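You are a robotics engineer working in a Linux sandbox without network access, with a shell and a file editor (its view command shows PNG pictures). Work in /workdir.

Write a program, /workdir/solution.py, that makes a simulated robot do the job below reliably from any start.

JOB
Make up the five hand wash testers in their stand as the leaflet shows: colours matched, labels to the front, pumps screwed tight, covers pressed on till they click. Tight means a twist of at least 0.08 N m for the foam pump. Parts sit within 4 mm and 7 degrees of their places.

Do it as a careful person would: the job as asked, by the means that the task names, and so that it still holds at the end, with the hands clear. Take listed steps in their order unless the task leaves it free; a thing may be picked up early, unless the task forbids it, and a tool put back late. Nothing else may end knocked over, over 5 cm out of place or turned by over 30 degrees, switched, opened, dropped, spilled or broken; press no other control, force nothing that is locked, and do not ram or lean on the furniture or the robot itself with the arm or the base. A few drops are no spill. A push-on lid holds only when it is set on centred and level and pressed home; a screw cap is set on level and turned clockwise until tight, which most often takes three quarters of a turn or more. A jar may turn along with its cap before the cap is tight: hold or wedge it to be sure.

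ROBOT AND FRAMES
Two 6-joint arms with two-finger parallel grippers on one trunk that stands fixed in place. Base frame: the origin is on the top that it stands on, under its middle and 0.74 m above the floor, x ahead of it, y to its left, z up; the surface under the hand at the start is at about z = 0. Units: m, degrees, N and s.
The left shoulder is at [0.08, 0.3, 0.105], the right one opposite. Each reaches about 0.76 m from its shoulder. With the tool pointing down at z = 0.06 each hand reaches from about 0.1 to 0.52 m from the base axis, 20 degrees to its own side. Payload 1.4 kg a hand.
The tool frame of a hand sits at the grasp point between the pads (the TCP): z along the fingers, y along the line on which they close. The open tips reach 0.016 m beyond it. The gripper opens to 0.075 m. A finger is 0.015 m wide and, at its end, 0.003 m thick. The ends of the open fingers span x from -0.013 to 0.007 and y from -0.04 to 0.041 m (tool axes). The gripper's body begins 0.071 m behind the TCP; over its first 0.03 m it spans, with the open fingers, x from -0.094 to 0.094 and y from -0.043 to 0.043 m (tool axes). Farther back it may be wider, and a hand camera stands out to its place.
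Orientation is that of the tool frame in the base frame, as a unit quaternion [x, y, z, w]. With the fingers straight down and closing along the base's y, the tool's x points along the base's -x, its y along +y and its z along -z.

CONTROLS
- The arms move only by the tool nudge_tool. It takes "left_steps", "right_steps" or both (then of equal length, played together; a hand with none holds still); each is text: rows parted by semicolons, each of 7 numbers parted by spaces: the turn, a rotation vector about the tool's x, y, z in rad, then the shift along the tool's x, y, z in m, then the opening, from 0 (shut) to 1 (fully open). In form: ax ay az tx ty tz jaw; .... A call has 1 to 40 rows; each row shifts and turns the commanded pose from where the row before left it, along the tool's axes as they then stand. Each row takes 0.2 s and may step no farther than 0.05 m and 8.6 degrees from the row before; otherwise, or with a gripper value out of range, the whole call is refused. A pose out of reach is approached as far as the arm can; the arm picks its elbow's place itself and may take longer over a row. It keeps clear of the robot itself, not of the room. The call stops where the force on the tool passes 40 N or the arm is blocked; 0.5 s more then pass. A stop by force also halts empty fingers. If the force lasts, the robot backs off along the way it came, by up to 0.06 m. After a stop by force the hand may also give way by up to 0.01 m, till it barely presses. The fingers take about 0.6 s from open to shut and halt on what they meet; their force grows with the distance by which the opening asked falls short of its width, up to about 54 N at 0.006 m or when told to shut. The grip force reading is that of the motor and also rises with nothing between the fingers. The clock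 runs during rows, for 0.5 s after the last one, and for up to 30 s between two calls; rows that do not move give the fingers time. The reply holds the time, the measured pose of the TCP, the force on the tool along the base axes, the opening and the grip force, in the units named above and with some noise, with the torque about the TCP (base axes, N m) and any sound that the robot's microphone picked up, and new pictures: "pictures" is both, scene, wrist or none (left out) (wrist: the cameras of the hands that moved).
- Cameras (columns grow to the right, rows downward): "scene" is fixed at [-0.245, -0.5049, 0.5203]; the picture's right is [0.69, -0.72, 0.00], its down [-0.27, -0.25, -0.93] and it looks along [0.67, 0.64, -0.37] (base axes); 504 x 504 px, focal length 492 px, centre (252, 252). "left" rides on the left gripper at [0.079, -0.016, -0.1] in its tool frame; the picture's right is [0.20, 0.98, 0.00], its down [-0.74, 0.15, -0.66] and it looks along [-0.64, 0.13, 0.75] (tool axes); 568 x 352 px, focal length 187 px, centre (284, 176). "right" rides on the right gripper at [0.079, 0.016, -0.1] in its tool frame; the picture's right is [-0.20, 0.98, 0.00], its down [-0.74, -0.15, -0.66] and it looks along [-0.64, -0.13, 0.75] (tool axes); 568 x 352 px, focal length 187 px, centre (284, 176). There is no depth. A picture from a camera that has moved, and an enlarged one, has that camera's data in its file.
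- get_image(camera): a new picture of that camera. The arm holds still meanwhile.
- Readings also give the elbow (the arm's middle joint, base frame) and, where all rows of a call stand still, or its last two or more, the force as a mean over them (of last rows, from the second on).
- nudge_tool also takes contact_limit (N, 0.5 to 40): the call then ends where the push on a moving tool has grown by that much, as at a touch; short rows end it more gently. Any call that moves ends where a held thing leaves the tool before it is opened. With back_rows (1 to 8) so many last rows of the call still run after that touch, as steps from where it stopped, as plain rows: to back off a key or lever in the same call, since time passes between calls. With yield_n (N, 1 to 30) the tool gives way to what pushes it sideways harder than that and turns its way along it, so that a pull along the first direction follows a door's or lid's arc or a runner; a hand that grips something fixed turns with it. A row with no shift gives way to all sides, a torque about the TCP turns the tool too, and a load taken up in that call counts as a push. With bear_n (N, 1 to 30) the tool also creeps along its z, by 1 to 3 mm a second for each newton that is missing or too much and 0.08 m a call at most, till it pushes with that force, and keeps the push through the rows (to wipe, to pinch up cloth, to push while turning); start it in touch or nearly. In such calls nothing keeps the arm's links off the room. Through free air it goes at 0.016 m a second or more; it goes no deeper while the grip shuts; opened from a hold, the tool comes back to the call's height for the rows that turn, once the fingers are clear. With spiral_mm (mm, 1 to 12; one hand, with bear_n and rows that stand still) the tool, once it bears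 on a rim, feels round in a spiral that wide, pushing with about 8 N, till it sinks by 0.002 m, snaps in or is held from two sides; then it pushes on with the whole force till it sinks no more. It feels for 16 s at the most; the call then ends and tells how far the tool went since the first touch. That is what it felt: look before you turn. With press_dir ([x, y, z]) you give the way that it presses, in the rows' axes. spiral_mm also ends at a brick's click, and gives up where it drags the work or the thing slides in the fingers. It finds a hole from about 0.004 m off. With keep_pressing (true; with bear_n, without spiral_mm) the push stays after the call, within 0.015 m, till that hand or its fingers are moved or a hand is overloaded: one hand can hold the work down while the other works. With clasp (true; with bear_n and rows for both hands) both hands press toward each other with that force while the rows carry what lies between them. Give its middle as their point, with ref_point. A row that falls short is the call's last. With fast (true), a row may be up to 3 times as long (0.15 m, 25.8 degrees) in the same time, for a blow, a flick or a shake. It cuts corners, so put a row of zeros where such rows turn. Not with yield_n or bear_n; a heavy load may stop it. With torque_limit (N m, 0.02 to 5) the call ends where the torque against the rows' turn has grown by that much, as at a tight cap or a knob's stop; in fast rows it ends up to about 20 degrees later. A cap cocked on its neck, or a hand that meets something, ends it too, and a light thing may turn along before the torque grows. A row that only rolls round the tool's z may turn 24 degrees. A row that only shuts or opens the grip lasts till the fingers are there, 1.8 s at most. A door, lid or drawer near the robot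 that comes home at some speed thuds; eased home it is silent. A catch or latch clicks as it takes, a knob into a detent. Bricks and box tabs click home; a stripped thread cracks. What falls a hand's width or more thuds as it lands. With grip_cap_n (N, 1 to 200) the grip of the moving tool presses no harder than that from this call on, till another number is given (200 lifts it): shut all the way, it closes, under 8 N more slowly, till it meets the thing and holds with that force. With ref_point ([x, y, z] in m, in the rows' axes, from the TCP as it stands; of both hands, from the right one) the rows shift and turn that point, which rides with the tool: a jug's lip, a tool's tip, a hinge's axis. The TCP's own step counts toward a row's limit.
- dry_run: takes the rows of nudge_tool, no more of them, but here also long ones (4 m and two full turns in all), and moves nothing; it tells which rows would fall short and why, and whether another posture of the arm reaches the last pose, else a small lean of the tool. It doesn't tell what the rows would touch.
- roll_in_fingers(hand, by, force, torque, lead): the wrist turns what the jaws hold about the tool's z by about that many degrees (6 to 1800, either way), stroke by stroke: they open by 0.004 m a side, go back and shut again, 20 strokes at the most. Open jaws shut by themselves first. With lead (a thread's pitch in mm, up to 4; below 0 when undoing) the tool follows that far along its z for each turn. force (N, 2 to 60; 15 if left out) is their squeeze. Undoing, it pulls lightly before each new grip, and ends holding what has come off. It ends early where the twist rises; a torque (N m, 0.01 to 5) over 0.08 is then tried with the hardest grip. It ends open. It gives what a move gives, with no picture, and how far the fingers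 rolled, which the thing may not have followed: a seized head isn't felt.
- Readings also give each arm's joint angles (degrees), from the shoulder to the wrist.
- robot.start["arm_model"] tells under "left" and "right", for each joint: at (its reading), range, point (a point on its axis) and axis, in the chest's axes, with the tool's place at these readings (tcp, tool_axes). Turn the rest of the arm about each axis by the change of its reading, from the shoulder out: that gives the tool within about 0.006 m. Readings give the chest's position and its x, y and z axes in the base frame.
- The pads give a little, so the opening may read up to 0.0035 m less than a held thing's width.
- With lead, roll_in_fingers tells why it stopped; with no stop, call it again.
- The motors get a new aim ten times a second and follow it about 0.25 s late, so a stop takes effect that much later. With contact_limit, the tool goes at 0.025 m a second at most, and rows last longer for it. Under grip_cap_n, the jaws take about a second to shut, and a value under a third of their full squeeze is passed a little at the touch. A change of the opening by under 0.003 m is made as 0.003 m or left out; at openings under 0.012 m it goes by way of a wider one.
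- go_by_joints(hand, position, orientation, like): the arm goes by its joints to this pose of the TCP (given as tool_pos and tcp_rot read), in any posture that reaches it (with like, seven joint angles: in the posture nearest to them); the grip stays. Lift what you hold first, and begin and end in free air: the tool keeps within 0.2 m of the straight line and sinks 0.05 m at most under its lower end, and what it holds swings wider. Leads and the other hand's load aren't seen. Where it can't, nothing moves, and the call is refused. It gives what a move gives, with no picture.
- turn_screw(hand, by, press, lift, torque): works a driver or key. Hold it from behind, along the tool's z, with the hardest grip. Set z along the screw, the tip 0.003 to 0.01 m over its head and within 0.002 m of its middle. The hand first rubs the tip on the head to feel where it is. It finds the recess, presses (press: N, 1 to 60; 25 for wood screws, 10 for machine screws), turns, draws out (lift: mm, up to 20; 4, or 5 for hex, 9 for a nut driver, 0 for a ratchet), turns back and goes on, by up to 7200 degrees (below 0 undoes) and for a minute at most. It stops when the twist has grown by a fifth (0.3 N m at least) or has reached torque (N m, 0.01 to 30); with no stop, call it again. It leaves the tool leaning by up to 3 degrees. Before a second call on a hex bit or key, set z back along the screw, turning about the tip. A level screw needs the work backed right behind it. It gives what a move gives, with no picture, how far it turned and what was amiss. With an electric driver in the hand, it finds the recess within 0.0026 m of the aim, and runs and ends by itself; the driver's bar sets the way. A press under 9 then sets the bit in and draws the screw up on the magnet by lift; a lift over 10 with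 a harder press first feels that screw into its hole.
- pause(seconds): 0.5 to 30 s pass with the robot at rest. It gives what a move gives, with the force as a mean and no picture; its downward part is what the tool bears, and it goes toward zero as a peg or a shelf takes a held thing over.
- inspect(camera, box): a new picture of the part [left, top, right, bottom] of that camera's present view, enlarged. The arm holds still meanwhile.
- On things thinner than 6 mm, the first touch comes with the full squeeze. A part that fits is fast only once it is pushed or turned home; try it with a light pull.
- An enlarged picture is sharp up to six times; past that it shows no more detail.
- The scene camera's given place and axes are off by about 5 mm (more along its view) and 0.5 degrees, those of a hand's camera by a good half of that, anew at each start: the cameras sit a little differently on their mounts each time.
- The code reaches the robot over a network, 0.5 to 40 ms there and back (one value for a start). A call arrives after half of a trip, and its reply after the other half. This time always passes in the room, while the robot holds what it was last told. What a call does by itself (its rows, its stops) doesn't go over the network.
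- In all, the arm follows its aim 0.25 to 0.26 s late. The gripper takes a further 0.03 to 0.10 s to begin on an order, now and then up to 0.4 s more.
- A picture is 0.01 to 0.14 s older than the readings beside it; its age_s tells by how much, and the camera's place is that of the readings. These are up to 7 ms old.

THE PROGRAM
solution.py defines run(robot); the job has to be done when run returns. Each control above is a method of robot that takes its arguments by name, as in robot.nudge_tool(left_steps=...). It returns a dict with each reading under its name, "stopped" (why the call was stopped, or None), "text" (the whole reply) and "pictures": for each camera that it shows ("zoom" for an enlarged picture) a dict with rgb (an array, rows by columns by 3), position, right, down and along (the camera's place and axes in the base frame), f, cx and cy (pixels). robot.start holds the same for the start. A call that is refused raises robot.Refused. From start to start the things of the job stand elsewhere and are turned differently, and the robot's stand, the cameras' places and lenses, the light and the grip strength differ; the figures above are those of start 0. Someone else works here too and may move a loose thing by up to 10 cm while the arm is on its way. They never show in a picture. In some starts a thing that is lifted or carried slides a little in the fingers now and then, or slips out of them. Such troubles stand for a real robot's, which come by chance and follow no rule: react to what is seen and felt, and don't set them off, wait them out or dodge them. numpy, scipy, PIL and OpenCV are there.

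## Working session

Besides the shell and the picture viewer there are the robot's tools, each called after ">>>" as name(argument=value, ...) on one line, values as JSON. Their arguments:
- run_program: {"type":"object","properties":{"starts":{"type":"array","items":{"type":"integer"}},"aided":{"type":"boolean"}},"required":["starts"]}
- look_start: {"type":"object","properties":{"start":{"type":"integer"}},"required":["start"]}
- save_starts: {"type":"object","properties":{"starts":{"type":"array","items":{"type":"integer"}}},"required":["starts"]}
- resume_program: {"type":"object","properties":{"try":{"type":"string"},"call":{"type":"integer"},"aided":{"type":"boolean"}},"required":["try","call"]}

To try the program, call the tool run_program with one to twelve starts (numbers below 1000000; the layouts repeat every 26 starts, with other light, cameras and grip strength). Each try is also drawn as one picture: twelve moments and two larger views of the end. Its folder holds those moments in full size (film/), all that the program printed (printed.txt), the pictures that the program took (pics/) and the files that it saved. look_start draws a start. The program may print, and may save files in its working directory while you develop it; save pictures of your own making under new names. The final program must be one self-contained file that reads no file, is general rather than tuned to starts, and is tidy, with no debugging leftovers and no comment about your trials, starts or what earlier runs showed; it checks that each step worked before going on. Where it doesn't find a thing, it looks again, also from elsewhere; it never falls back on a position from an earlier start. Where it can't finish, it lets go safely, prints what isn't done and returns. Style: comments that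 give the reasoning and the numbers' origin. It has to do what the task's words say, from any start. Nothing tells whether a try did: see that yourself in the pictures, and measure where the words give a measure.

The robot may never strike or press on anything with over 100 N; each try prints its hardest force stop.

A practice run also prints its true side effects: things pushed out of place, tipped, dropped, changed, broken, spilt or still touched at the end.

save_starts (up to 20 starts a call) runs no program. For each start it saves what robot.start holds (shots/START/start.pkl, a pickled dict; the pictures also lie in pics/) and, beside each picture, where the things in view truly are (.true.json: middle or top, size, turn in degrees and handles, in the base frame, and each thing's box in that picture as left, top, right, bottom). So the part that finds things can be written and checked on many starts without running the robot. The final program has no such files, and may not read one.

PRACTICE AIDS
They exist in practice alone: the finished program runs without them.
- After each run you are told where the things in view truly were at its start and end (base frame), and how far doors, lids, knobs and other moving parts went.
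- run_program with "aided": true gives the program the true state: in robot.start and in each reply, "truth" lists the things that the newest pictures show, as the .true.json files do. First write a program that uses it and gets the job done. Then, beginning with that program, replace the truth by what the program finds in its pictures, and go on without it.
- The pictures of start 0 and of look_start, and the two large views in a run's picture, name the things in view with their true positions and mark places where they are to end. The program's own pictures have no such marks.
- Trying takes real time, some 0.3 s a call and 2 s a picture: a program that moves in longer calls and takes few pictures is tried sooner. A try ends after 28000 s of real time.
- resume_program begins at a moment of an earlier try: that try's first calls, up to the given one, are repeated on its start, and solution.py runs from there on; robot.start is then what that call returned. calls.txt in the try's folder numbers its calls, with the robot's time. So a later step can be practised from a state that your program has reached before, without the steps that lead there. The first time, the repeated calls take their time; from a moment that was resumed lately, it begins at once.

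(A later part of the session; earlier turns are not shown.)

```bash
cd /workdir && cat src/80_plan.py src/85_survey.py
```

```text
# ---------------------------------------------------------------- planning

FAR = 0.03    # clearances over this make no difference
HOVER, APPROACH, SPARE_OPENING = 18 * MM, 60 * MM, 15 * MM
SCREW_OPENING = 44 * MM
STOPOVER = 4.0    # what a new grip is worth; a finger that passes a thing by 4 mm costs about 1.3
Carry = namedtuple("Carry", "cost arm grasp width")
# The robot's own parts, with the room that it keeps round them by its dry runs: 12 and 33 mm.
POLE = Thing(Shape([turned(None, (0, 67), (90, 67)), turned(None, (90, 52), (600, 52))]), np.eye(4))
ARM_BASE = Shape([block(None, (-45, 40), (-105, 105), (0, 22)), turned(None, (0, 85), (170, 85))])


def clearances(balls, things):
    """For each set of balls (sets, balls, 4): how near it comes to the top and to each thing."""
    points, radius = balls[..., :3].reshape(-1, 3), balls[..., 3].ravel()
    low, high = points.min(0) - radius.max() - FAR, points.max(0) + radius.max() + FAR
    columns = [(points[:, 2] - radius).reshape(len(balls), -1).min(1)]
    for thing in things:
        least, middle = np.full(len(points), FAR), place(thing.frame, thing.shape.middle)
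        if size(middle - np.clip(middle, low, high)) < thing.shape.radius:
            local = place(inverse(thing.frame), points)
            near = np.flatnonzero(np.maximum(thing.shape.low - local, local - thing.shape.high).max(1) < FAR + radius)
            least[near] = thing.shape.distance(local[near]) - radius[near]
        columns.append(least.reshape(len(balls), -1).min(1))
    return np.minimum(np.array(columns).T, FAR)


def crowding(clearance, wanted):
    return ((np.maximum(wanted - clearance, 0) / wanted) ** 2).sum(-1)


class Planner:
    """Chooses arms, grasps and ways that are in reach and keep clear of things."""

    def __init__(self, world):
        self.world = world
        self.fixed = [POLE] + [Thing(ARM_BASE, pose(arm.chain.points[0] * (1, 1, 0))) for arm in world.arms]
        self.surroundings = []

    def fence_in(self):
        """Presumes a wall, the leaflet and other goods just beyond the things of the job.

        They are not searched for, so the hand keeps out of these spaces as far as the job lets it.
        """
        world = self.world
        spots = np.array([thing.frame[:3, 3] for thing in world.known()]) / MM
        wall = max(spots[:, 1].max() + 50, 420)
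        self.surroundings = [Thing(Shape([block(None, (-300, 900), (wall, wall + 200), (0, 900))]), np.eye(4))]
        if world.rack.found:
            corners = place(world.rack.frame, RACK.corners) / MM
            (near, right, _), foot = corners.min(0), corners[:, 0].max() + 15
            left = min([wall] + [y - 35 for x, y, _ in spots if x > foot and y > 200])
            foot = max([foot] + [x + 20 for x, y, _ in spots if right < y < left])
            board = Shape([block(None, (0, 200), (-700, left), (0, 450))])
            tray = Shape([block(None, (near - 100, 700), (-700, right - 50), (0, 16)),
                          block(None, (near - 100, 700), (-700, right - 68), (0, 64))])
            self.surroundings += [Thing(board, pose((foot * MM, 0, 0), rot((0, 25 * DEG, 0)))), Thing(tray, np.eye(4)),
                                  Thing(Shape([block(None, (150, 700), (-700, -470), (0, 450))]), np.eye(4))]
            # Some of those goods are painted like the parts.
            world.spots = TOP[tray.solids[1].distance(TOP + UP * 0.03) > 0]

    def obstacles(self, but):
        return [thing for thing in self.world.known() if thing not in but] + self.fixed

    def rise(self, part, frame):
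        """How far a part at this frame has to go straight up to be free of what it sits in."""
        heights = np.arange(0, 0.12, 2 * MM)
        column = np.c_[frame[:3, 3] + heights[:, None] * UP, 0 * heights][:, None]
        inside = clearances(column, self.obstacles([part]))[:, 1:].min(1) < 0
        return heights[inside].max(initial=0) + HOVER

    def rate(self, arm, tools, opening, but, rise=0.0):
        """The cost of working at each tool pose, with the way in and the way up; infinite if it can't be done."""
        shape, tools = tools.shape[:-2], tools.reshape(-1, 4, 4)
        cost, opening = np.full(len(tools), np.inf), np.broadcast_to(opening, shape).ravel()
        # Things rest on level ground, so the pads close about level, and from above.
        chosen = np.flatnonzero((np.abs(tools[:, 2, 1]) < 0.3) & (tools[:, 2, 2] < -0.25))
        tools = tools[chosen]
        q = arm.solve(np.array([tools, backed(tools, APPROACH / 3), backed(tools, APPROACH), shifted(tools, UP * rise)]))
        room = arm.chain.room(q).min(0, initial=np.inf)
        reached = room > 2.5 * DEG
        if reached.any():
            chosen, tilt = chosen[reached], np.arccos(-tools[reached, 2, 2].clip(-1, 1))
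            balls = np.concatenate([arm.balls(each[reached], opening[chosen]) for each in q], 1)
            hard, soft = clearances(balls, self.obstacles(but)), clearances(balls, self.surroundings)[:, 1:]
            cost[chosen] = (np.where(hard.min(1) > 0.5 * MM, 3 * crowding(hard, 12 * MM), np.inf) + crowding(soft, 12 * MM)
                            + crowding(room[reached, None], 12 * DEG) + (tilt / (45 * DEG)) ** 2)
        return cost.reshape(shape)

    def rate_grasps(self, arm, part, frames, grasps, widths):
        """Costs by frame, spin and grasp, of holding the part at each of the frames."""
        spun = frames[:, None] @ part.kind.spins
        opening = np.minimum(widths + SPARE_OPENING, FULL_OPENING)
        return self.rate(arm, spun[:, :, None] @ grasps, opening, [part], self.rise(part, frames[0]))

    def stopovers(self, part):
        """Frames at which a part can be put down on free spots, to take a new grip."""
        spots = TOP[::7][(TOP[::7, 0] > 0.14) & (TOP[::7, 0] < 0.44) & (np.abs(TOP[::7, 1]) < 0.36)]
        balls = np.c_[spots + UP * 0.02, np.full(len(spots), part.shape.radius + 0.02)][:, None]
        crowd = crowding(clearances(balls, self.obstacles([part]) + self.surroundings)[:, 1:], FAR)
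        crowd += np.linalg.norm(spots - (0.28, 0, 0), axis=1)
        chosen = []
        for _ in range(7):
            chosen.append(spots[crowd.argmin()])
            crowd[np.linalg.norm(spots - chosen[-1], axis=1) < 0.09] = np.inf
        postures = [rest[None] if part.kind.round and lean_of(rest) < 0.1 else yaws(rest, 30) for rest in part.kind.stops]
        frames = np.concatenate([shifted(np.concatenate(postures), spot) for spot in chosen])
        room = clearances(carried(frames, part.shape.outposts), self.obstacles([part]) + self.surroundings)[:, 1:].min(1)
        return frames[room > min(12 * MM, np.median(room) - 1 * MM)]

    def costs(self, part, frames):
        """By frame, arm, spin and grasp: the cost of holding the part there."""
        kind = part.kind
        return np.stack([self.rate_grasps(arm, part, frames, kind.grasps, kind.widths) for arm in self.world.arms], 1)

    def detours(self, part, at_goal):
        """Stopovers, the cost of each grasp at each of them, and the cost of getting on from there."""
        frames = self.stopovers(part)
        there = self.costs(part, frames).min(2)
        onward = at_goal
        for _ in range(2):
            to_go = STOPOVER + (there + part.kind.costs + onward).min((1, 2))
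            onward = np.minimum(at_goal, (there + to_go[:, None, None]).min(0))
        return frames, to_go, onward

    def carry(self, part):
        """The best way to take hold of a part so as to bring it to its goal, by stopovers if need be."""
        taking = self.costs(part, part.frame[None])[0] + part.kind.costs
        onward = self.costs(part, part.goal[None])[0].min(1)
        if (taking + onward[:, None]).min() > STOPOVER:
            onward = self.detours(part, onward)[2]
        cost = taking + onward[:, None]
        a, s, g = np.unravel_index(cost.argmin(), cost.shape)
        return Carry(cost.min(), self.world.arms[a], part.kind.spins[s] @ part.kind.grasps[g], part.kind.widths[g])

    def destination(self, arm, onward=True):
        """Where to take the held part as it really lies in the hand: whether to its goal, and the frame there.

        The place that it came from is the last resort, and the first if it is not to go onward.
        """
        part, grasp = arm.held, inverse(arm.held.state)[None]

        def rate(frames):
            return self.rate_grasps(arm, part, frames, grasp, arm.width)[..., 0]

        ends, cost = part.goal[None], rate(part.goal[None]) + (0 if onward else np.inf)
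        if cost.min() > STOPOVER:
            frames, to_go, _ = self.detours(part, self.costs(part, part.goal[None])[0].min(1))
            ends = np.concatenate([ends, [part.origin], frames])
            cost = np.concatenate([cost, rate(ends[1:2]) + 50 * onward, rate(frames) + np.minimum(to_go, 100)[:, None]])
        if np.isinf(cost.min()):
            raise Trouble(f"the {part.name} can't be put down as it lies in the hand")
        end, s = np.unravel_index(cost.argmin(), cost.shape)
        return end == 0, ends[end] @ part.kind.spins[s]

    def sweep(self, pump):
        """The arm, and the hand's poses in the pump's frame, for the best long clockwise stroke."""
        kind, best = pump.kind, (np.inf, None, None)
        grasps = kind.spins[:, None] @ kind.grasps
        for arm in self.world.arms:
            worst = cost = self.rate(arm, pump.goal @ grasps, SCREW_OPENING, [pump])
            for steps in range(1, 12):
                worst = np.maximum(worst, np.roll(cost, -steps, 0))
                s, g = np.unravel_index(worst.argmin(), worst.shape)
                stroke = grasps[(s + np.arange(steps, -1, -1)) % len(grasps), g]
                best = min(best, (worst.min() + 25 / steps, arm, stroke), key=FIRST)
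        if best[1] is None:
            raise Trouble(f"no hand can turn the {pump.name}")
        return best[1:]

    def push(self, cover, shunned):
        """The arm, and the hand's pose in the cover's frame, that has the shut fingers on the middle of its top.

        Pressed off its middle, a cover tips and does not click; a tilted hand touches with a known corner.
        Poses near the shunned ones are avoided.
        """
        tips = np.array([tool_pose(COVER_TOP, 0, tilt * DEG) @ pose(-TIP_CORNERS[int(tilt > 0)]) for tilt in (-30, -20, -10, 10, 20, 30)])
        tips = (cover.kind.spins[:, None] @ tips).reshape(-1, 4, 4)
        cost = np.array([self.rate(arm, cover.goal @ tips, 0.0, [cover]) for arm in self.world.arms])
        for pose_tried in shunned:
            cost += 2 * np.maximum(tips[:, :3, 0] @ pose_tried[:3, 0], 0)
        if np.isinf(cost.min()):
            raise Trouble(f"no hand can press the {cover.name}")
        a, k = np.unravel_index(cost.argmin(), cost.shape)
        return self.world.arms[a], tips[k]

    def hemmed_in(self, arm):
        return clearances(arm.balls(arm.q[None], arm.width), self.obstacles([])).min() < 15 * MM

    def ways(self, arm, goal):
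        """Lists of readings that lead to the goal readings: straight, or over two raised corners."""
        ends, corners = arm.forward(np.array([arm.q, goal])), [arm.q, goal]
        yield [goal]
        for height in (0.13, 0.17, 0.21, 0.25, 0.3):
            for k, T in enumerate(ends):
                raised = arm.eased(shifted(T, UP * (height - T[2, 3])))
                if height > T[2, 3] and raised is not None:
                    corners[k] = raised
            yield corners + [goal]
            # Half way, the hand may be drawn in to pass inside what stands far out, or go higher still.
            T = arm.forward(sum(corners) / 2)
            for step in ((arm.chain.points[0] - T[:3, 3]) * (0.25, 0.25, 0), UP * 0.06):
                between = arm.eased(shifted(T, step))
                if between is not None:
                    yield [corners[0], between, corners[1], goal]

    def route(self, arm, goal):
        """The way that keeps hand and load clearest of everything."""
        other = next(a for a in self.world.arms if a is not arm)
        things, own = self.world.known(but=arm.held), self.fixed + other.body
        best = (np.inf, None, None)
        for way in self.ways(arm, goal):
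            q = arm.rows(np.array([arm.q] + way), 0.4)
            balls, lean = arm.balls(q, arm.width), 0
            if arm.held:
                frames = arm.forward(q) @ arm.held.state
                balls = np.concatenate([balls, carried(frames, arm.held.shape.outposts)], 1)
                lean = np.arccos(np.clip(frames[:, 2, 2], -1, 1)).max() * (arm.held.kind is BOTTLES)
            hard, soft = clearances(balls, things + own), clearances(balls, self.surroundings)[:, 1:]
            # No way can be clearer than its own ends. The robot stops by itself short of its own parts.
            deepest = (hard - np.minimum(np.minimum(hard[0], hard[-1]), 0)).min(0)
            cost = (3 * crowding(hard, 0.025).sum() + crowding(soft, 0.025).sum() / 2 + 0.1 * len(q)
                    + (lean / (20 * DEG)) ** 2 + 1e4 * max(-deepest.min(), 0) / FAR)
            best = min(best, (cost, deepest[:-len(own)].min(), way), key=FIRST)
        if best[1] < -3 * MM:
            raise Trouble(f"the {arm.side} arm has no clear way")
        return best[2]
# ---------------------------------------------------------------- looking round

# Left hand's x, y, z, heading and tilt; mirrored for the right. They lie above all the parts, see the whole
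# top between them, and turn the wrist enough to tell its joints' offsets apart.
LOOKOUTS = [(0.24, 0.24, 0.23, 0, 0), (0.35, 0.27, 0.3, -120, -30), (0.3, 0.03, 0.28, 40, -30), (0.2, 0.03, 0.3, 0, -20)]
MORE_LOOKOUTS = [(0.38, 0.3, 0.22, 0, 20), (0.2, 0.3, 0.25, 90, -30), (0.36, 0.08, 0.24, -90, -10), (0.3, 0.2, 0.28, -150, -10)]
PARKED = (0.21, 0.30, 0.30, 0, 40)


def lookout(arm, x, y, z, heading, tilt):
    sign = 1 if arm.side == "left" else -1
    return arm.eased(tool_pose((x, sign * y, z), sign * heading * DEG, tilt * DEG))


class Surveyor:
    """Moves the arms about to find the things."""

    def __init__(self, robot):
        self.world = World(robot)
        self.planner = Planner(self.world)
        self.belief, self.arms = self.world.belief, self.world.arms

    def travel(self, arm, q):
        for other in self.arms:
            if other is not arm:
                self.park(other)
        arm.follow(self.planner.route(arm, q))

    def park(self, arm):
        q = lookout(arm, *PARKED)
        if np.abs(q - arm.q).max() > 25 * DEG:
            arm.follow(self.planner.route(arm, q))

    def look(self, arm, wanted=None):
        """Corrects the belief by a hand's whole picture, which also shows whether things have been moved."""
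        self.world.allow_for_touches(wanted)
        picture = self.world.shoot(arm)
        self.world.follow_up(picture, self.world.fit(picture), wanted)

    def examine(self, arm, part):
        """Corrects the belief by close views of a part, and tells how much of its outline they show.

        The hand's camera looks almost along the part and judges its height badly; the scene camera
        sees it from the side.
        """
        world, belief = self.world, self.belief
        world.allow_for_touches()
        frames = [part.frame] + [part.goal] * (size(gap(part.frame, part.goal)[:3]) < 0.1)
        focus = np.vstack([place(T, part.shape.corners) for T in frames])
        pictures = world.shoot(arm, focus), world.shoot(None, focus)
        if part is not arm.held:
            return share_met(world.fit(*pictures)[part])
        # A held part can slide along the pads and swing between them: it has, if that fits clearly better.
        saved, best = belief.save(), (-1, None)
        for amount, discount in ((0.5, 1), (4, 0.85), (12, 0.75)):
            belief.doubt(part, np.array([1, 0.2, 1]) * amount, np.array([0.4, 1.6, 0.4]) * amount, arm.frame @ pose(PAD))
            best = max(best, (discount * share_met(world.fit(*pictures)[part]), belief.save()), key=FIRST)
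            belief.restore(saved)
            if best[0] > (0.65 if amount < 1 else 0.35):
                break
        belief.restore(best[1])
        return best[0]

    def seen_on_base(self, arm, part, height, least):
        """Whether close views show a part on its base, about this high over its seat. If not, it is lost."""
        saved = self.belief.save()
        self.world.stack(part, height)
        if self.examine(arm, part) < least:
            self.belief.restore(saved)
            self.world.lose(part)
        return part.found

    def first_survey(self):
        world = self.world
        first = world.robot.start["pictures"]
        pictures = [world.develop(first["scene"], "scene", world.camera)]
        for arm in self.arms:
            # The fingers' outline tells where the camera sits on the hand.
            pictures.append(world.develop(first[arm.side], arm.side, arm.lens))
            self.belief.fit(pictures[-1:], arm.fingers, [])
        for arm in self.arms:
            arm.follow([arm.eased(shifted(arm.frame, (-0.02, 0, 0.09))), lookout(arm, *PARKED)])
        for arm in self.arms:
            for view in LOOKOUTS:
                self.travel(arm, lookout(arm, *view))
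                pictures.append(world.shoot(arm))
        pictures.append(world.shoot())
        world.find_stand(pictures[:1] + pictures[3:])
        for arm, view in itertools.product(self.arms, MORE_LOOKOUTS):
            if not world.stand.found:
                self.travel(arm, lookout(arm, *view))
                pictures.append(world.shoot(arm))
                world.find_stand(pictures[-1:])
        if not world.stand.found:
            raise Trouble("the stand is not to be seen")
        # What is plain to see comes first, so that a doubtful match can't take another part's paint.
        for least, every_way in ((0.6, False), (0.55, True), (0.4, True), (None, None)):
            stills = []
            for picture in pictures:
                world.recall(picture)
                world.fit(picture)
                stills.append(picture.still())
            world.count_pockets(stills)
            for part in world.parts:
                if least and not part.found:
                    world.find(part, stills, least, every_way)
            if least and not world.rack.found:
                world.find_rack(stills)
        self.planner.fence_in()
        return stills

    def look_round(self):
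        """Looks from one place after another until no part is missing and each bottle's front is known."""
        world, stills = self.world, []

        def open_questions():
            return [part for part in world.parts if not part.given_up
                    and (not part.found or (part.kind is BOTTLES and part.facing < 1.5))]

        if not open_questions():
            return
        near = open_questions()[0].frame[:3, 3]
        views = [(arm, lookout(arm, *view)) for view in LOOKOUTS + MORE_LOOKOUTS for arm in self.arms]
        views.sort(key=lambda view: (view[0].side == "left") != (near[1] > 0))
        for arm, q in [(None, None)] + [(arm, None) for arm in self.arms] + views:
            if q is not None:
                self.travel(arm, q)
            picture = world.shoot(arm)
            world.fit(picture)
            stills.append(picture.still())
            for part in open_questions():
                if not part.found and len(stills) > 2:
                    # A part that was lost near its seat may well have fallen into it.
                    if part.moves and size(gap(part.frame, part.goal)[:2]) < 0.05:
                        any(self.seen_on_base(arm, part, part.kind.gates[-1, 0] * share, 0.4) for share in (0.8, 0.2))
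                    if not part.found:
                        world.find(part, stills, 0.58 - 0.012 * len(stills))
                    if part.found:
                        for still in stills:
                            world.read_faces(still)
            if not open_questions():
                return
        for part in open_questions():
            part.given_up = True
```

```bash
cd /workdir && cat src/90_handle.py src/95_job.py dev/full.py dev/log.py dev/tr.sh dev/r2.py
```

```text
# ---------------------------------------------------------------- taking and putting

class Handler(Surveyor):
    """Carries parts about, and looks before and after each step."""

    def take(self, part, carry):
        arm, part.origin = carry.arm, part.frame
        arm.opening = min(carry.width + SPARE_OPENING, FULL_OPENING)
        self.travel(arm, arm.solve(backed(part.frame @ carry.grasp, APPROACH)))
        for distance in (APPROACH / 3, 0):
            self.look(arm, part)
            change = gap(part.origin @ carry.grasp, part.frame @ carry.grasp)
            if not part.found or size(change[:3]) > 6 * MM or size(change[3:]) > 8 * DEG:
                raise Trouble(f"the {part.name} is not as it was")
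            arm.line(backed(part.frame @ carry.grasp, distance), 0.5)
        self.look(arm)
        arm.settle(part.frame @ carry.grasp, 1.5 * MM, PAD)
        rise = self.planner.rise(part, part.frame)
        arm.jaws(0, part.kind.squeeze)
        arm.hold_width = carry.width
        if arm.empty or abs(arm.width - carry.width) > 4 * MM:
            part.found = False
            raise Trouble(f"the fingers did not close on the {part.name}")
        self.belief.attach(part, arm)
        arm.held, arm.sounds = part, ""
        self.belief.doubt(part, (0.7, 1.5, 0.3), (1, 1, 3), arm.frame @ pose(PAD))
        arm.retreat(UP * rise, 0.4)
        self.examine(arm, part)

    def hold_at(self, arm, frame, height):
        """The hand's pose that has the held part at a height over the frame."""
        return shifted(frame @ inverse(arm.held.state), UP * height)

    def deliver(self, arm, tries=4):
        """Takes the held part to its seat, or to a stopover on the way there; failing that, back."""
        part = arm.held
        for left in range(tries, -1, -1):
            home, frame = self.planner.destination(arm, onward=left > 0)
            spin, rise, in_hand = inverse(part.goal) @ frame, self.planner.rise(part, frame), part.state
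            self.travel(arm, arm.solve(self.hold_at(arm, frame, rise)))
            self.look(arm)
            self.examine(arm, part)
            if left and self.has_slid(part, in_hand):
                continue
            if not home:
                return self.put_down(arm, frame, rise)
            if all(self.pass_gate(arm, spin, *gate) for gate in part.kind.gates):
                part.fast = "snap" in arm.sounds
                self.let_go(arm, part.base)
                return self.measure(arm, part, min(part.state[2, 3] - part.seat[2, 3], part.kind.gates[-1, 0]))
            arm.retreat(UP * (rise - gap(part.goal, part.frame)[2]), 0.3)
            self.examine(arm, part)

    def has_slid(self, part, before):
        """Whether the part has moved so far in the hand that the plan for it no longer holds."""
        change = gap(pose(PAD), part.state @ inverse(before) @ pose(PAD))
        return size(change[:3]) > 4 * MM or size(change[3:]) > 5 * DEG

    def put_down(self, arm, frame, rise):
        part = arm.held
        arm.settle(self.hold_at(arm, frame, rise), 2.5 * MM)
        arm.line(self.hold_at(arm, frame, 0), 0.3, free=False)
        self.let_go(arm, None)
        self.world.lay(part, frame, 2, 4)
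        self.look(arm, part)

    def pass_gate(self, arm, spin, height, tolerance, caught):
        """Lines the held part up at a height over its seat. False if it is caught higher up."""
        part, in_hand = arm.held, arm.held.state
        for attempt in range(6):
            arm.line(self.hold_at(arm, part.goal @ spin, height), 0.25, free=height == part.kind.gates[0, 0])
            self.examine(arm, part)
            miss = gap(part.goal @ spin, part.frame)
            if miss[2] > caught or self.has_slid(part, in_hand):
                return False
            # The joints move in jerks of a millimetre or so: what is nearly good will do after some tries.
            if size(miss[:2]) + 0.02 * size(miss[3:]) < tolerance + attempt * 0.25 * MM:
                break
        return True

    def let_go(self, arm, parent):
        part, arm.held = arm.held, None
        self.belief.attach(part, parent)
        arm.jaws(min(arm.width + SPARE_OPENING, FULL_OPENING))
        arm.back_off(APPROACH)

    def measure(self, arm, part, guess):
        """How high a part stands over its seat."""
        if not self.seen_on_base(arm, part, guess, 0.25):
            raise Trouble(f"the {part.name} is not in its place")
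        return gap(part.goal, part.frame)[2]
# ---------------------------------------------------------------- the job

THREAD = 6 * MM    # how far a pump sinks from where its thread takes, in about two turns
TIGHT = 0.14    # N m: the 0.08 asked for, with a margin for the joints' friction


class Job(Handler):

    def screw(self, pump):
        """Turns the pump clockwise until it is down on the neck and has withstood two strokes in a row.

        The pads slip at 0.01 to 0.02 N m for each newton of squeeze, so 18 N tightens and spares the thread.
        """
        arm, sweep = self.planner.sweep(pump)
        height, squeeze, withstood = gap(pump.goal, pump.frame)[2], 12 + 6 * pump.fastenings, 0

        def poses():
            return shifted(pump.goal @ sweep, UP * np.clip(height, 0, THREAD))

        arm.opening = SCREW_OPENING
        self.travel(arm, arm.solve(backed(poses()[0], APPROACH)))
        self.look(arm)
        arm.line(poses()[0], 0.5)
        self.look(arm)
        for _ in range(4 + 80 // len(sweep)):
            withstood = withstood + 1 if self.stroke(arm, poses(), squeeze) else 0
            height = self.measure(arm, pump, height)
            if withstood == 2:
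                pump.fast = height < THREAD / 2
                if pump.fast:
                    break
                # It binds while still high, so it is cocked: a stroke backward lets it drop level.
                self.stroke(arm, poses()[::-1], squeeze + 6)
                withstood = 0
        arm.back_off(APPROACH)

    def stroke(self, arm, poses, squeeze):
        """Goes open to the first pose and shut through the rest. True if the twist stopped that."""
        path = arm.solve(poses)
        here = np.abs(path - arm.q).sum(1).argmin()
        if here:
            arm.follow(path[here - 1::-1])
        arm.settle(poses[0], 2 * MM, PAD)
        arm.jaws(0, squeeze)
        try:
            arm.follow(path[1:], free=False, torque_limit=TIGHT)
        except Stopped:
            pass
        withstood = "torque" in (arm.reply["stopped"] or "")
        arm.jaws(SCREW_OPENING)
        return withstood

    def press(self, cover):
        """Presses on the cover's top, harder step by step, until it is heard to click."""
        arm, tips = self.planner.push(cover, cover.pushes)
        cover.pushes.append(tips)
        corner = place(inverse(tips), COVER_TOP)

        def over(height):
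            return shifted(cover.goal @ tips, UP * height)

        arm.opening, arm.sounds = 0.0, ""
        self.travel(arm, arm.solve(backed(over(0), APPROACH / 2)))
        self.look(arm)
        arm.line(over(6 * MM), 0.4)
        self.examine(arm, cover)
        arm.settle(over(6 * MM), 1 * MM, corner)
        # Once the fingers rest on the top, friction keeps them in place. Each joint's aim is then set off
        # by as much as its spring needs for a force straight down; 38 N of that stays under the 40 N stop.
        arm.line(over(-2 * MM), 0.2, free=False)
        touch = arm.aim
        per_newton = -arm.chain.screws(arm.angles, place(arm.frame, corner) - arm.shift)[2] / STIFFNESS
        for force in (12, 20, 27, 33, 38):
            aim = touch + force * per_newton
            arm.send(np.vstack([np.linspace(arm.aim, aim, 6)[1:], aim]))
            if "snap" in arm.sounds:
                cover.fast = True
                break
        arm.send(np.linspace(arm.aim, touch, 6)[1:])
        arm.back_off(APPROACH / 2)
        self.measure(arm, cover, 0)

    def advance(self, parts):
        """Does the next step for one of the parts: fastens one that is on its base, or moves the easiest."""
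        for part in parts:
            if part.placed:
                part.fastenings += 1
                return self.screw(part) if part.kind is PUMPS else self.press(part)
        carries = {part: self.planner.carry(part) for part in parts}
        # A lying part goes first: it takes a steeply tilted hand, which needs the next places empty.
        part = min(parts, key=lambda each: carries[each].cost + each.moves + 40 * each.upright)
        if np.isinf(carries[part].cost):
            # Its place may have been misjudged, so it is searched for anew, but not for ever.
            part.moves += 4
            self.world.lose(part)
            raise Trouble(f"no hand can bring the {part.name} to its place")
        part.moves += 1
        self.take(part, carries[part])
        self.deliver(carries[part].arm)

    def recover(self, arm):
        """Gets a hand empty and into free air after a step has gone wrong."""
        if arm.held:
            part, arm.held = arm.held, None
            arm.jaws(0)
            if arm.empty:
                self.world.lose(part)
            else:
                arm.held = part
                arm.retreat(UP * self.planner.rise(part, part.frame), 0.4)
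                self.examine(arm, part)
                self.deliver(arm, tries=0)
        if self.planner.hemmed_in(arm):
            arm.jaws(max(arm.opening, min(arm.width + SPARE_OPENING, FULL_OPENING)))
            arm.back_off(APPROACH)

    def done(self, part):
        return part.placed and (part.fast or part.kind is BOTTLES)

    def work_through(self, parts):
        """Works until these parts are done or given up."""
        while True:
            self.look_round()
            waiting = [part for part in parts if part.found and not self.done(part)
                       and (part.fastenings < 4 if part.placed else part.moves < 8)
                       and (part.kind is BOTTLES or self.done(part.base))]
            if not waiting:
                return
            self.advance(waiting)

    def work(self):
        world = self.world
        for _ in range(30):
            try:
                for arm in self.arms:
                    self.recover(arm)
                for parts in (world.bottles, world.pumps, world.covers):
                    self.work_through(parts)
                return
            except (Trouble, world.robot.Refused) as trouble:
                print(trouble)

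    def finish(self):
        """Lets go, takes the hands away and tells what is not done."""
        for arm in self.arms:
            try:
                if arm.held:
                    self.let_go(arm, None)
                self.park(arm)
            except (Trouble, self.world.robot.Refused) as trouble:
                print(trouble)
        undone = [part.name for part in self.world.parts if not self.done(part)]
        print("Not done: " + ", ".join(undone) if undone else "All five testers are made up.")


def run(robot):
    job = Job(robot)
    try:
        job.first_survey()
        job.work()
    except (Trouble, robot.Refused) as trouble:
        print(trouble)
    job.finish()
import traceback
NM={'bottle':'tester bottle','pump':'foam pump','cover':'pump cover'}
def instrument(robot,trace):
    def note(*a): trace.append(f'{robot.t:5.0f}s c{robot.n()} '+' '.join(map(str,a)))
    def tr(part):
        T=[t for t in (robot.truth or []) if t['name']==NM[part.kind.name]]
        if not T: return ''
        c=place(part.frame,part.shape.middle); t=min(T,key=lambda t:size(np.array(t['centre'])-c)); return f"true-est {mm(t['centre']-c)} z{t['centre'][2]} yaw{t['yaw']} tilt{t['tilt']}"
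    def wrap_(cls,name,before=None,after=None):
        f=getattr(cls,name)
        def g(s,*a,**k):
            if before: before(s,*a,**k)
            try: r=f(s,*a,**k)
            except Trouble as e:
                robot.why=str(e)
                if not hasattr(e,'told') and 'torque' not in str(e): e.told=1; note('!!',name,e)
                raise
            if after: after(s,r,*a,**k)
            return r
        setattr(cls,name,g)
    def tilt(T): return round(math.degrees(math.acos(min(1,-T[2,2]))))
    wrap_(Job,'advance',before=lambda s,parts: robot.checkpoint(s))
    wrap_(Handler,'take',lambda s,p,c: note('TAKE',p.name,c.arm.side,f'cost {c.cost:.1f} w {c.width/MM:.0f} tilt {tilt(p.frame@c.grasp)} lean {lean_of(p.frame)/DEG:.0f} facing {p.facing:.1f}',mm(p.frame[:3,3]),tr(p)),
          lambda s,r,p,c: note('  held',mm(c.arm.width),'share',robot.share,mmdeg(gap(pose(PAD),p.state@c.grasp@pose(PAD))),tr(p)))
    wrap_(Planner,'destination',after=lambda s,r,arm,*c,**k: note('  to','home' if r[0] else ('stopover',mm(r[1][:3,3]),round(lean_of(r[1])/DEG)),'tilt',tilt(r[1]@inverse(arm.held.state))))
    def gate0(s,arm,*a): robot.mark=robot.n()
    wrap_(Handler,'pass_gate',gate0,lambda s,r,arm,spin,h,*tol: note('  gate',mm(h),'OK' if r else 'CAUGHT','n',(robot.n()-robot.mark)//3,mmdeg(gap(arm.held.goal@spin,arm.held.frame)),tr(arm.held)))
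    wrap_(Handler,'measure',after=lambda s,r,arm,p,g: note('  measure',p.name,r if r is None else mm(r),'share',robot.share,'twist',getattr(robot,'twist',None),tr(p)))
    wrap_(Job,'stroke',after=lambda s,r,arm,*a: robot.why and note('    stop:',robot.why[:110]),before=lambda s,*a: setattr(robot,'why',''))
    wrap_(Job,'screw',lambda s,p: note('SCREW',p.name),lambda s,r,p: note('  fast',p.fast))
    wrap_(Job,'press',lambda s,p: note('PRESS',p.name),lambda s,r,p: note('  fast',p.fast,'force',robot.peak))
    def lr0(s): robot.lr=(robot.n(),[p.name for p in s.world.things if not p.found],[(p.colour,round(p.facing,1)) for p in s.world.bottles if p.facing<1.5],[p for p in s.world.parts if not p.found])
    wrap_(Surveyor,'look_round',lr0,lambda s,r: robot.n()>robot.lr[0] and note('LOOKED ROUND from',*robot.lr[:3],[(p.name,p.found,mm(p.frame[:3,3]),round(lean_of(p.frame)/DEG),tr(p)) for p in robot.lr[3]]))
    def ex0(s,arm,p): robot.st=p.state
    def ex1(s,r,arm,p):
        robot.share=round(float(r),2); g=gap(robot.st@pose(p.kind.grip),p.state@pose(p.kind.grip))
        if p is arm.held and (size(g[:3])>2.5*MM or size(g[3:])>4*DEG or r<.35): note('    slid',mmdeg(g),'share',robot.share,tr(p))
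    wrap_(Surveyor,'examine',ex0,ex1)
    seen=[]
    def shot(s,r,*a):
        hands=[arm.frame[:3,3] for arm in s.arms]
        for t in robot.truth or []:
            c=np.array(t['centre']); old=[x for x in seen if x[0]==t['name']]
            if min([size(x[1]-c) for x in old]+[1])>.004:
                seen.append((t['name'],c))
                if t['name'] in list(NM.values())+['tester stand','pump holder'] and (t['name']!='foam pump' or abs(c[2]-.081)>.003) and old and robot.n()>22 and min(size(h-c) for h in hands)>.075 and not (RESUME and len(robot.calls)<12): note('  TRUE NEW',t['name'],mm(c),t['yaw'],t.get('tilt'))
    wrap_(World,'shoot',after=shot)
    def fu0(s,pic,sup,w): robot.was={p:(p.found,p.frame) for p in s.parts}
    def fu1(s,r,pic,sup,w):
        for p,(f,T) in robot.was.items():
            if f!=p.found or size(gap(T,p.frame)[:3])>2*MM: note('  MOVED',p.name,p.found,mmdeg(gap(T,p.frame)),sup.get(p),tr(p))
    wrap_(World,'follow_up',fu0,fu1)
    wrap_(World,'turn_about',lambda s,t: robot.n()>24 and t.facing>.3 and note('  FLIP',t.name,t.facing))
    def sent(s,r,aims,**k):
        if s.opening==0: robot.twist=s.reading('ft_torque')[2]
        if s.opening==0 and not s.held and s.reading('contact_force')[2]>3: robot.peak=s.reading('contact_force')[2]
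        h=[l for l in s.reply['text'].splitlines() if l.startswith('heard')]
        if h: note('  ',h)
    robot.peak=0; wrap_(Arm,'send',after=sent)
    robot.moves=[]
    def f0(s,path,pace=1.0,free=True,**k): robot.f=(s.side,s.q.copy(),np.array(path[-1]),s.sag.copy(),free,pace,bool(s.held))
    wrap_(Arm,'follow',f0,lambda s,r,*a,**k: robot.moves.append(robot.f+(s.q.copy(),)))
    return note
def MAIN(J):
    if not RESUME: J.first_survey()
    J.work(); J.finish()
def run(robot):
    robot=Logged(robot); trace=[]; note=instrument(robot,trace); t0=time.process_time(); w0=time.time()
    try:
        if RESUME:
            J=robot.resume(RESUME)
            for p in J.world.parts: p.__dict__={**vars(Part(p.kind,p.colour,p.base)),**p.__dict__}
        else: J=Job(robot)
        MAIN(J)
    except Exception:
        trace.append(traceback.format_exc()); print(traceback.format_exc(limit=-2)[-500:])
    finally:
        robot.dump(); robot.save('trace.txt','\n'.join(trace).encode()+b'\n'); robot.save('moves.pkl',pickle.dumps(robot.moves)); robot.trace=trace; print('cpu %.0f wall %.0f'%(time.process_time()-t0,time.time()-w0))
import pickle,time
RESUME=None
class Logged:
    """practice only: records every call"""
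    def __init__(s,robot):
        s.r=robot; s.start=robot.start; s.Refused=robot.Refused; s.calls=[]; s.truth=robot.start.get('truth'); s.t=0
    def __getattr__(s,name):
        def call(**kw):
            if name=='nudge_tool': kw.setdefault('pictures','none')
            try: r=getattr(s.r,name)(**kw)
            except s.Refused as e: s.calls.append((name,kw,str(e))); raise
            s.t=r.get('time',s.t)
            if r.get('truth'): s.truth=r['truth']
            q=dict(r); q['pictures']={c:dict(p,rgb=cv2.imencode('.png',np.ascontiguousarray(p['rgb']),[cv2.IMWRITE_PNG_COMPRESSION,1])[1]) for c,p in r.get('pictures',{}).items()}
            s.calls.append((name,kw,q)); return r
        return call
    def dump(s): pickle.dump((s.start,s.calls,RESUME),open('log.pkl','wb'))
    def checkpoint(s,S):
        G={id(v):k for k,v in globals().items() if isinstance(v,(type,Shape,Kind,Thing))}
        class P(pickle.Pickler):
            def persistent_id(_,o): return 'robot' if o is s else G.get(id(o))
        with open(f'ck{len(s.calls)+s.base}.pkl','wb') as f: fs=S.__dict__.pop('first_survey',None); P(f).dump(S)
    base=0
    def n(s): return len(s.calls)+s.base
    def save(s,name,data): open(name,"wb").write(data)
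    def resume(s,path):
        s.base=int(path.split('/ck')[-1][:-4]); return load_checkpoint(path,s)
def load_checkpoint(path,robot):
    class U(pickle.Unpickler):
        def persistent_load(_,k): return robot if k=='robot' else globals()[k]
    return U(open(path,'rb')).load()
def mm(v,k=MM): return np.round(np.array(v,float)/k,1).tolist()
def mmdeg(g): return ' '.join(f'{v/MM:.1f}' for v in g[:3])+' / '+' '.join(f'{v/DEG:.1f}' for v in g[3:])
# dev/tr.sh RUN pattern [after]: compact trace lines
grep -A${3:-0} -E "$2" /workdir/runs/$1/trace.txt | grep -v "tile\|leaflet\|^--" | sed -E 's/true-est/t-e/; s/ +/ /g; s/the commanded pose.*//' | cut -c1-${W:-170}
# replay a run through the current src + dev file; keeps pictures with overlays
exec(open('/workdir/dev/rp.py').read())
import traceback
exec(open('/workdir/dev/log.py').read()); Logged=lambda r:r
for f in sys.argv[2].split(','): exec(compile(open(f).read(),f,'exec'))
R=Replay(sys.argv[1]); R.dump=R.checkpoint=R.save=lambda *a:None; RESUME=R.resumed; R.base=int(RESUME.split('/ck')[-1][:-4]) if RESUME else 0; R.n=lambda:R.k+R.base; R.resume=lambda p:load_checkpoint(p,R)
if 'CK' in os.environ: RESUME=sys.argv[1]+'/ck'+os.environ['CK']+'.pkl'; R.k=int(os.environ['CK'])-R.base
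class Calls:
    def __len__(s): return R.k
    def __getitem__(s,i): return CALLS[i]
SHOTS=[]; SC=int(os.environ.get("SC",1))
_fit=World.fit
def fit(self,*ps):
    r=_fit(self,*ps); globals()['W']=self
    for i,p in enumerate(ps):
        k=R.n()-len(ps)+1+i
        if not WANT or k in WANT: SHOTS.append((k,draw(p,self.known(),self.known(),SC))); PICS[k]=p
    return r
PICS={}; WANT=[int(v) for v in os.environ.get('WANT','').split()]
_shoot=World.shoot
def shoot(*a):
    if WANT and R.n()>=max(WANT): raise End()
    return _shoot(*a)
World.shoot=shoot
World.fit=fit
try: run(R)
except End: print('end of log')
except Exception as e:
    traceback.print_exc(limit=-2); tb=e.__traceback__
    while tb.tb_next: tb=tb.tb_next
    L=tb.tb_frame.f_locals
def show(ks=None,cols=3,w=None):
    d=dict(SHOTS); tile([d[k] if w is None else cv2.resize(d[k],None,fx=w/d[k].shape[0],fy=w/d[k].shape[0],interpolation=cv2.INTER_AREA) for k in ks or sorted(d)],cols)
if len(sys.argv)>3: exec(sys.argv[3])
```

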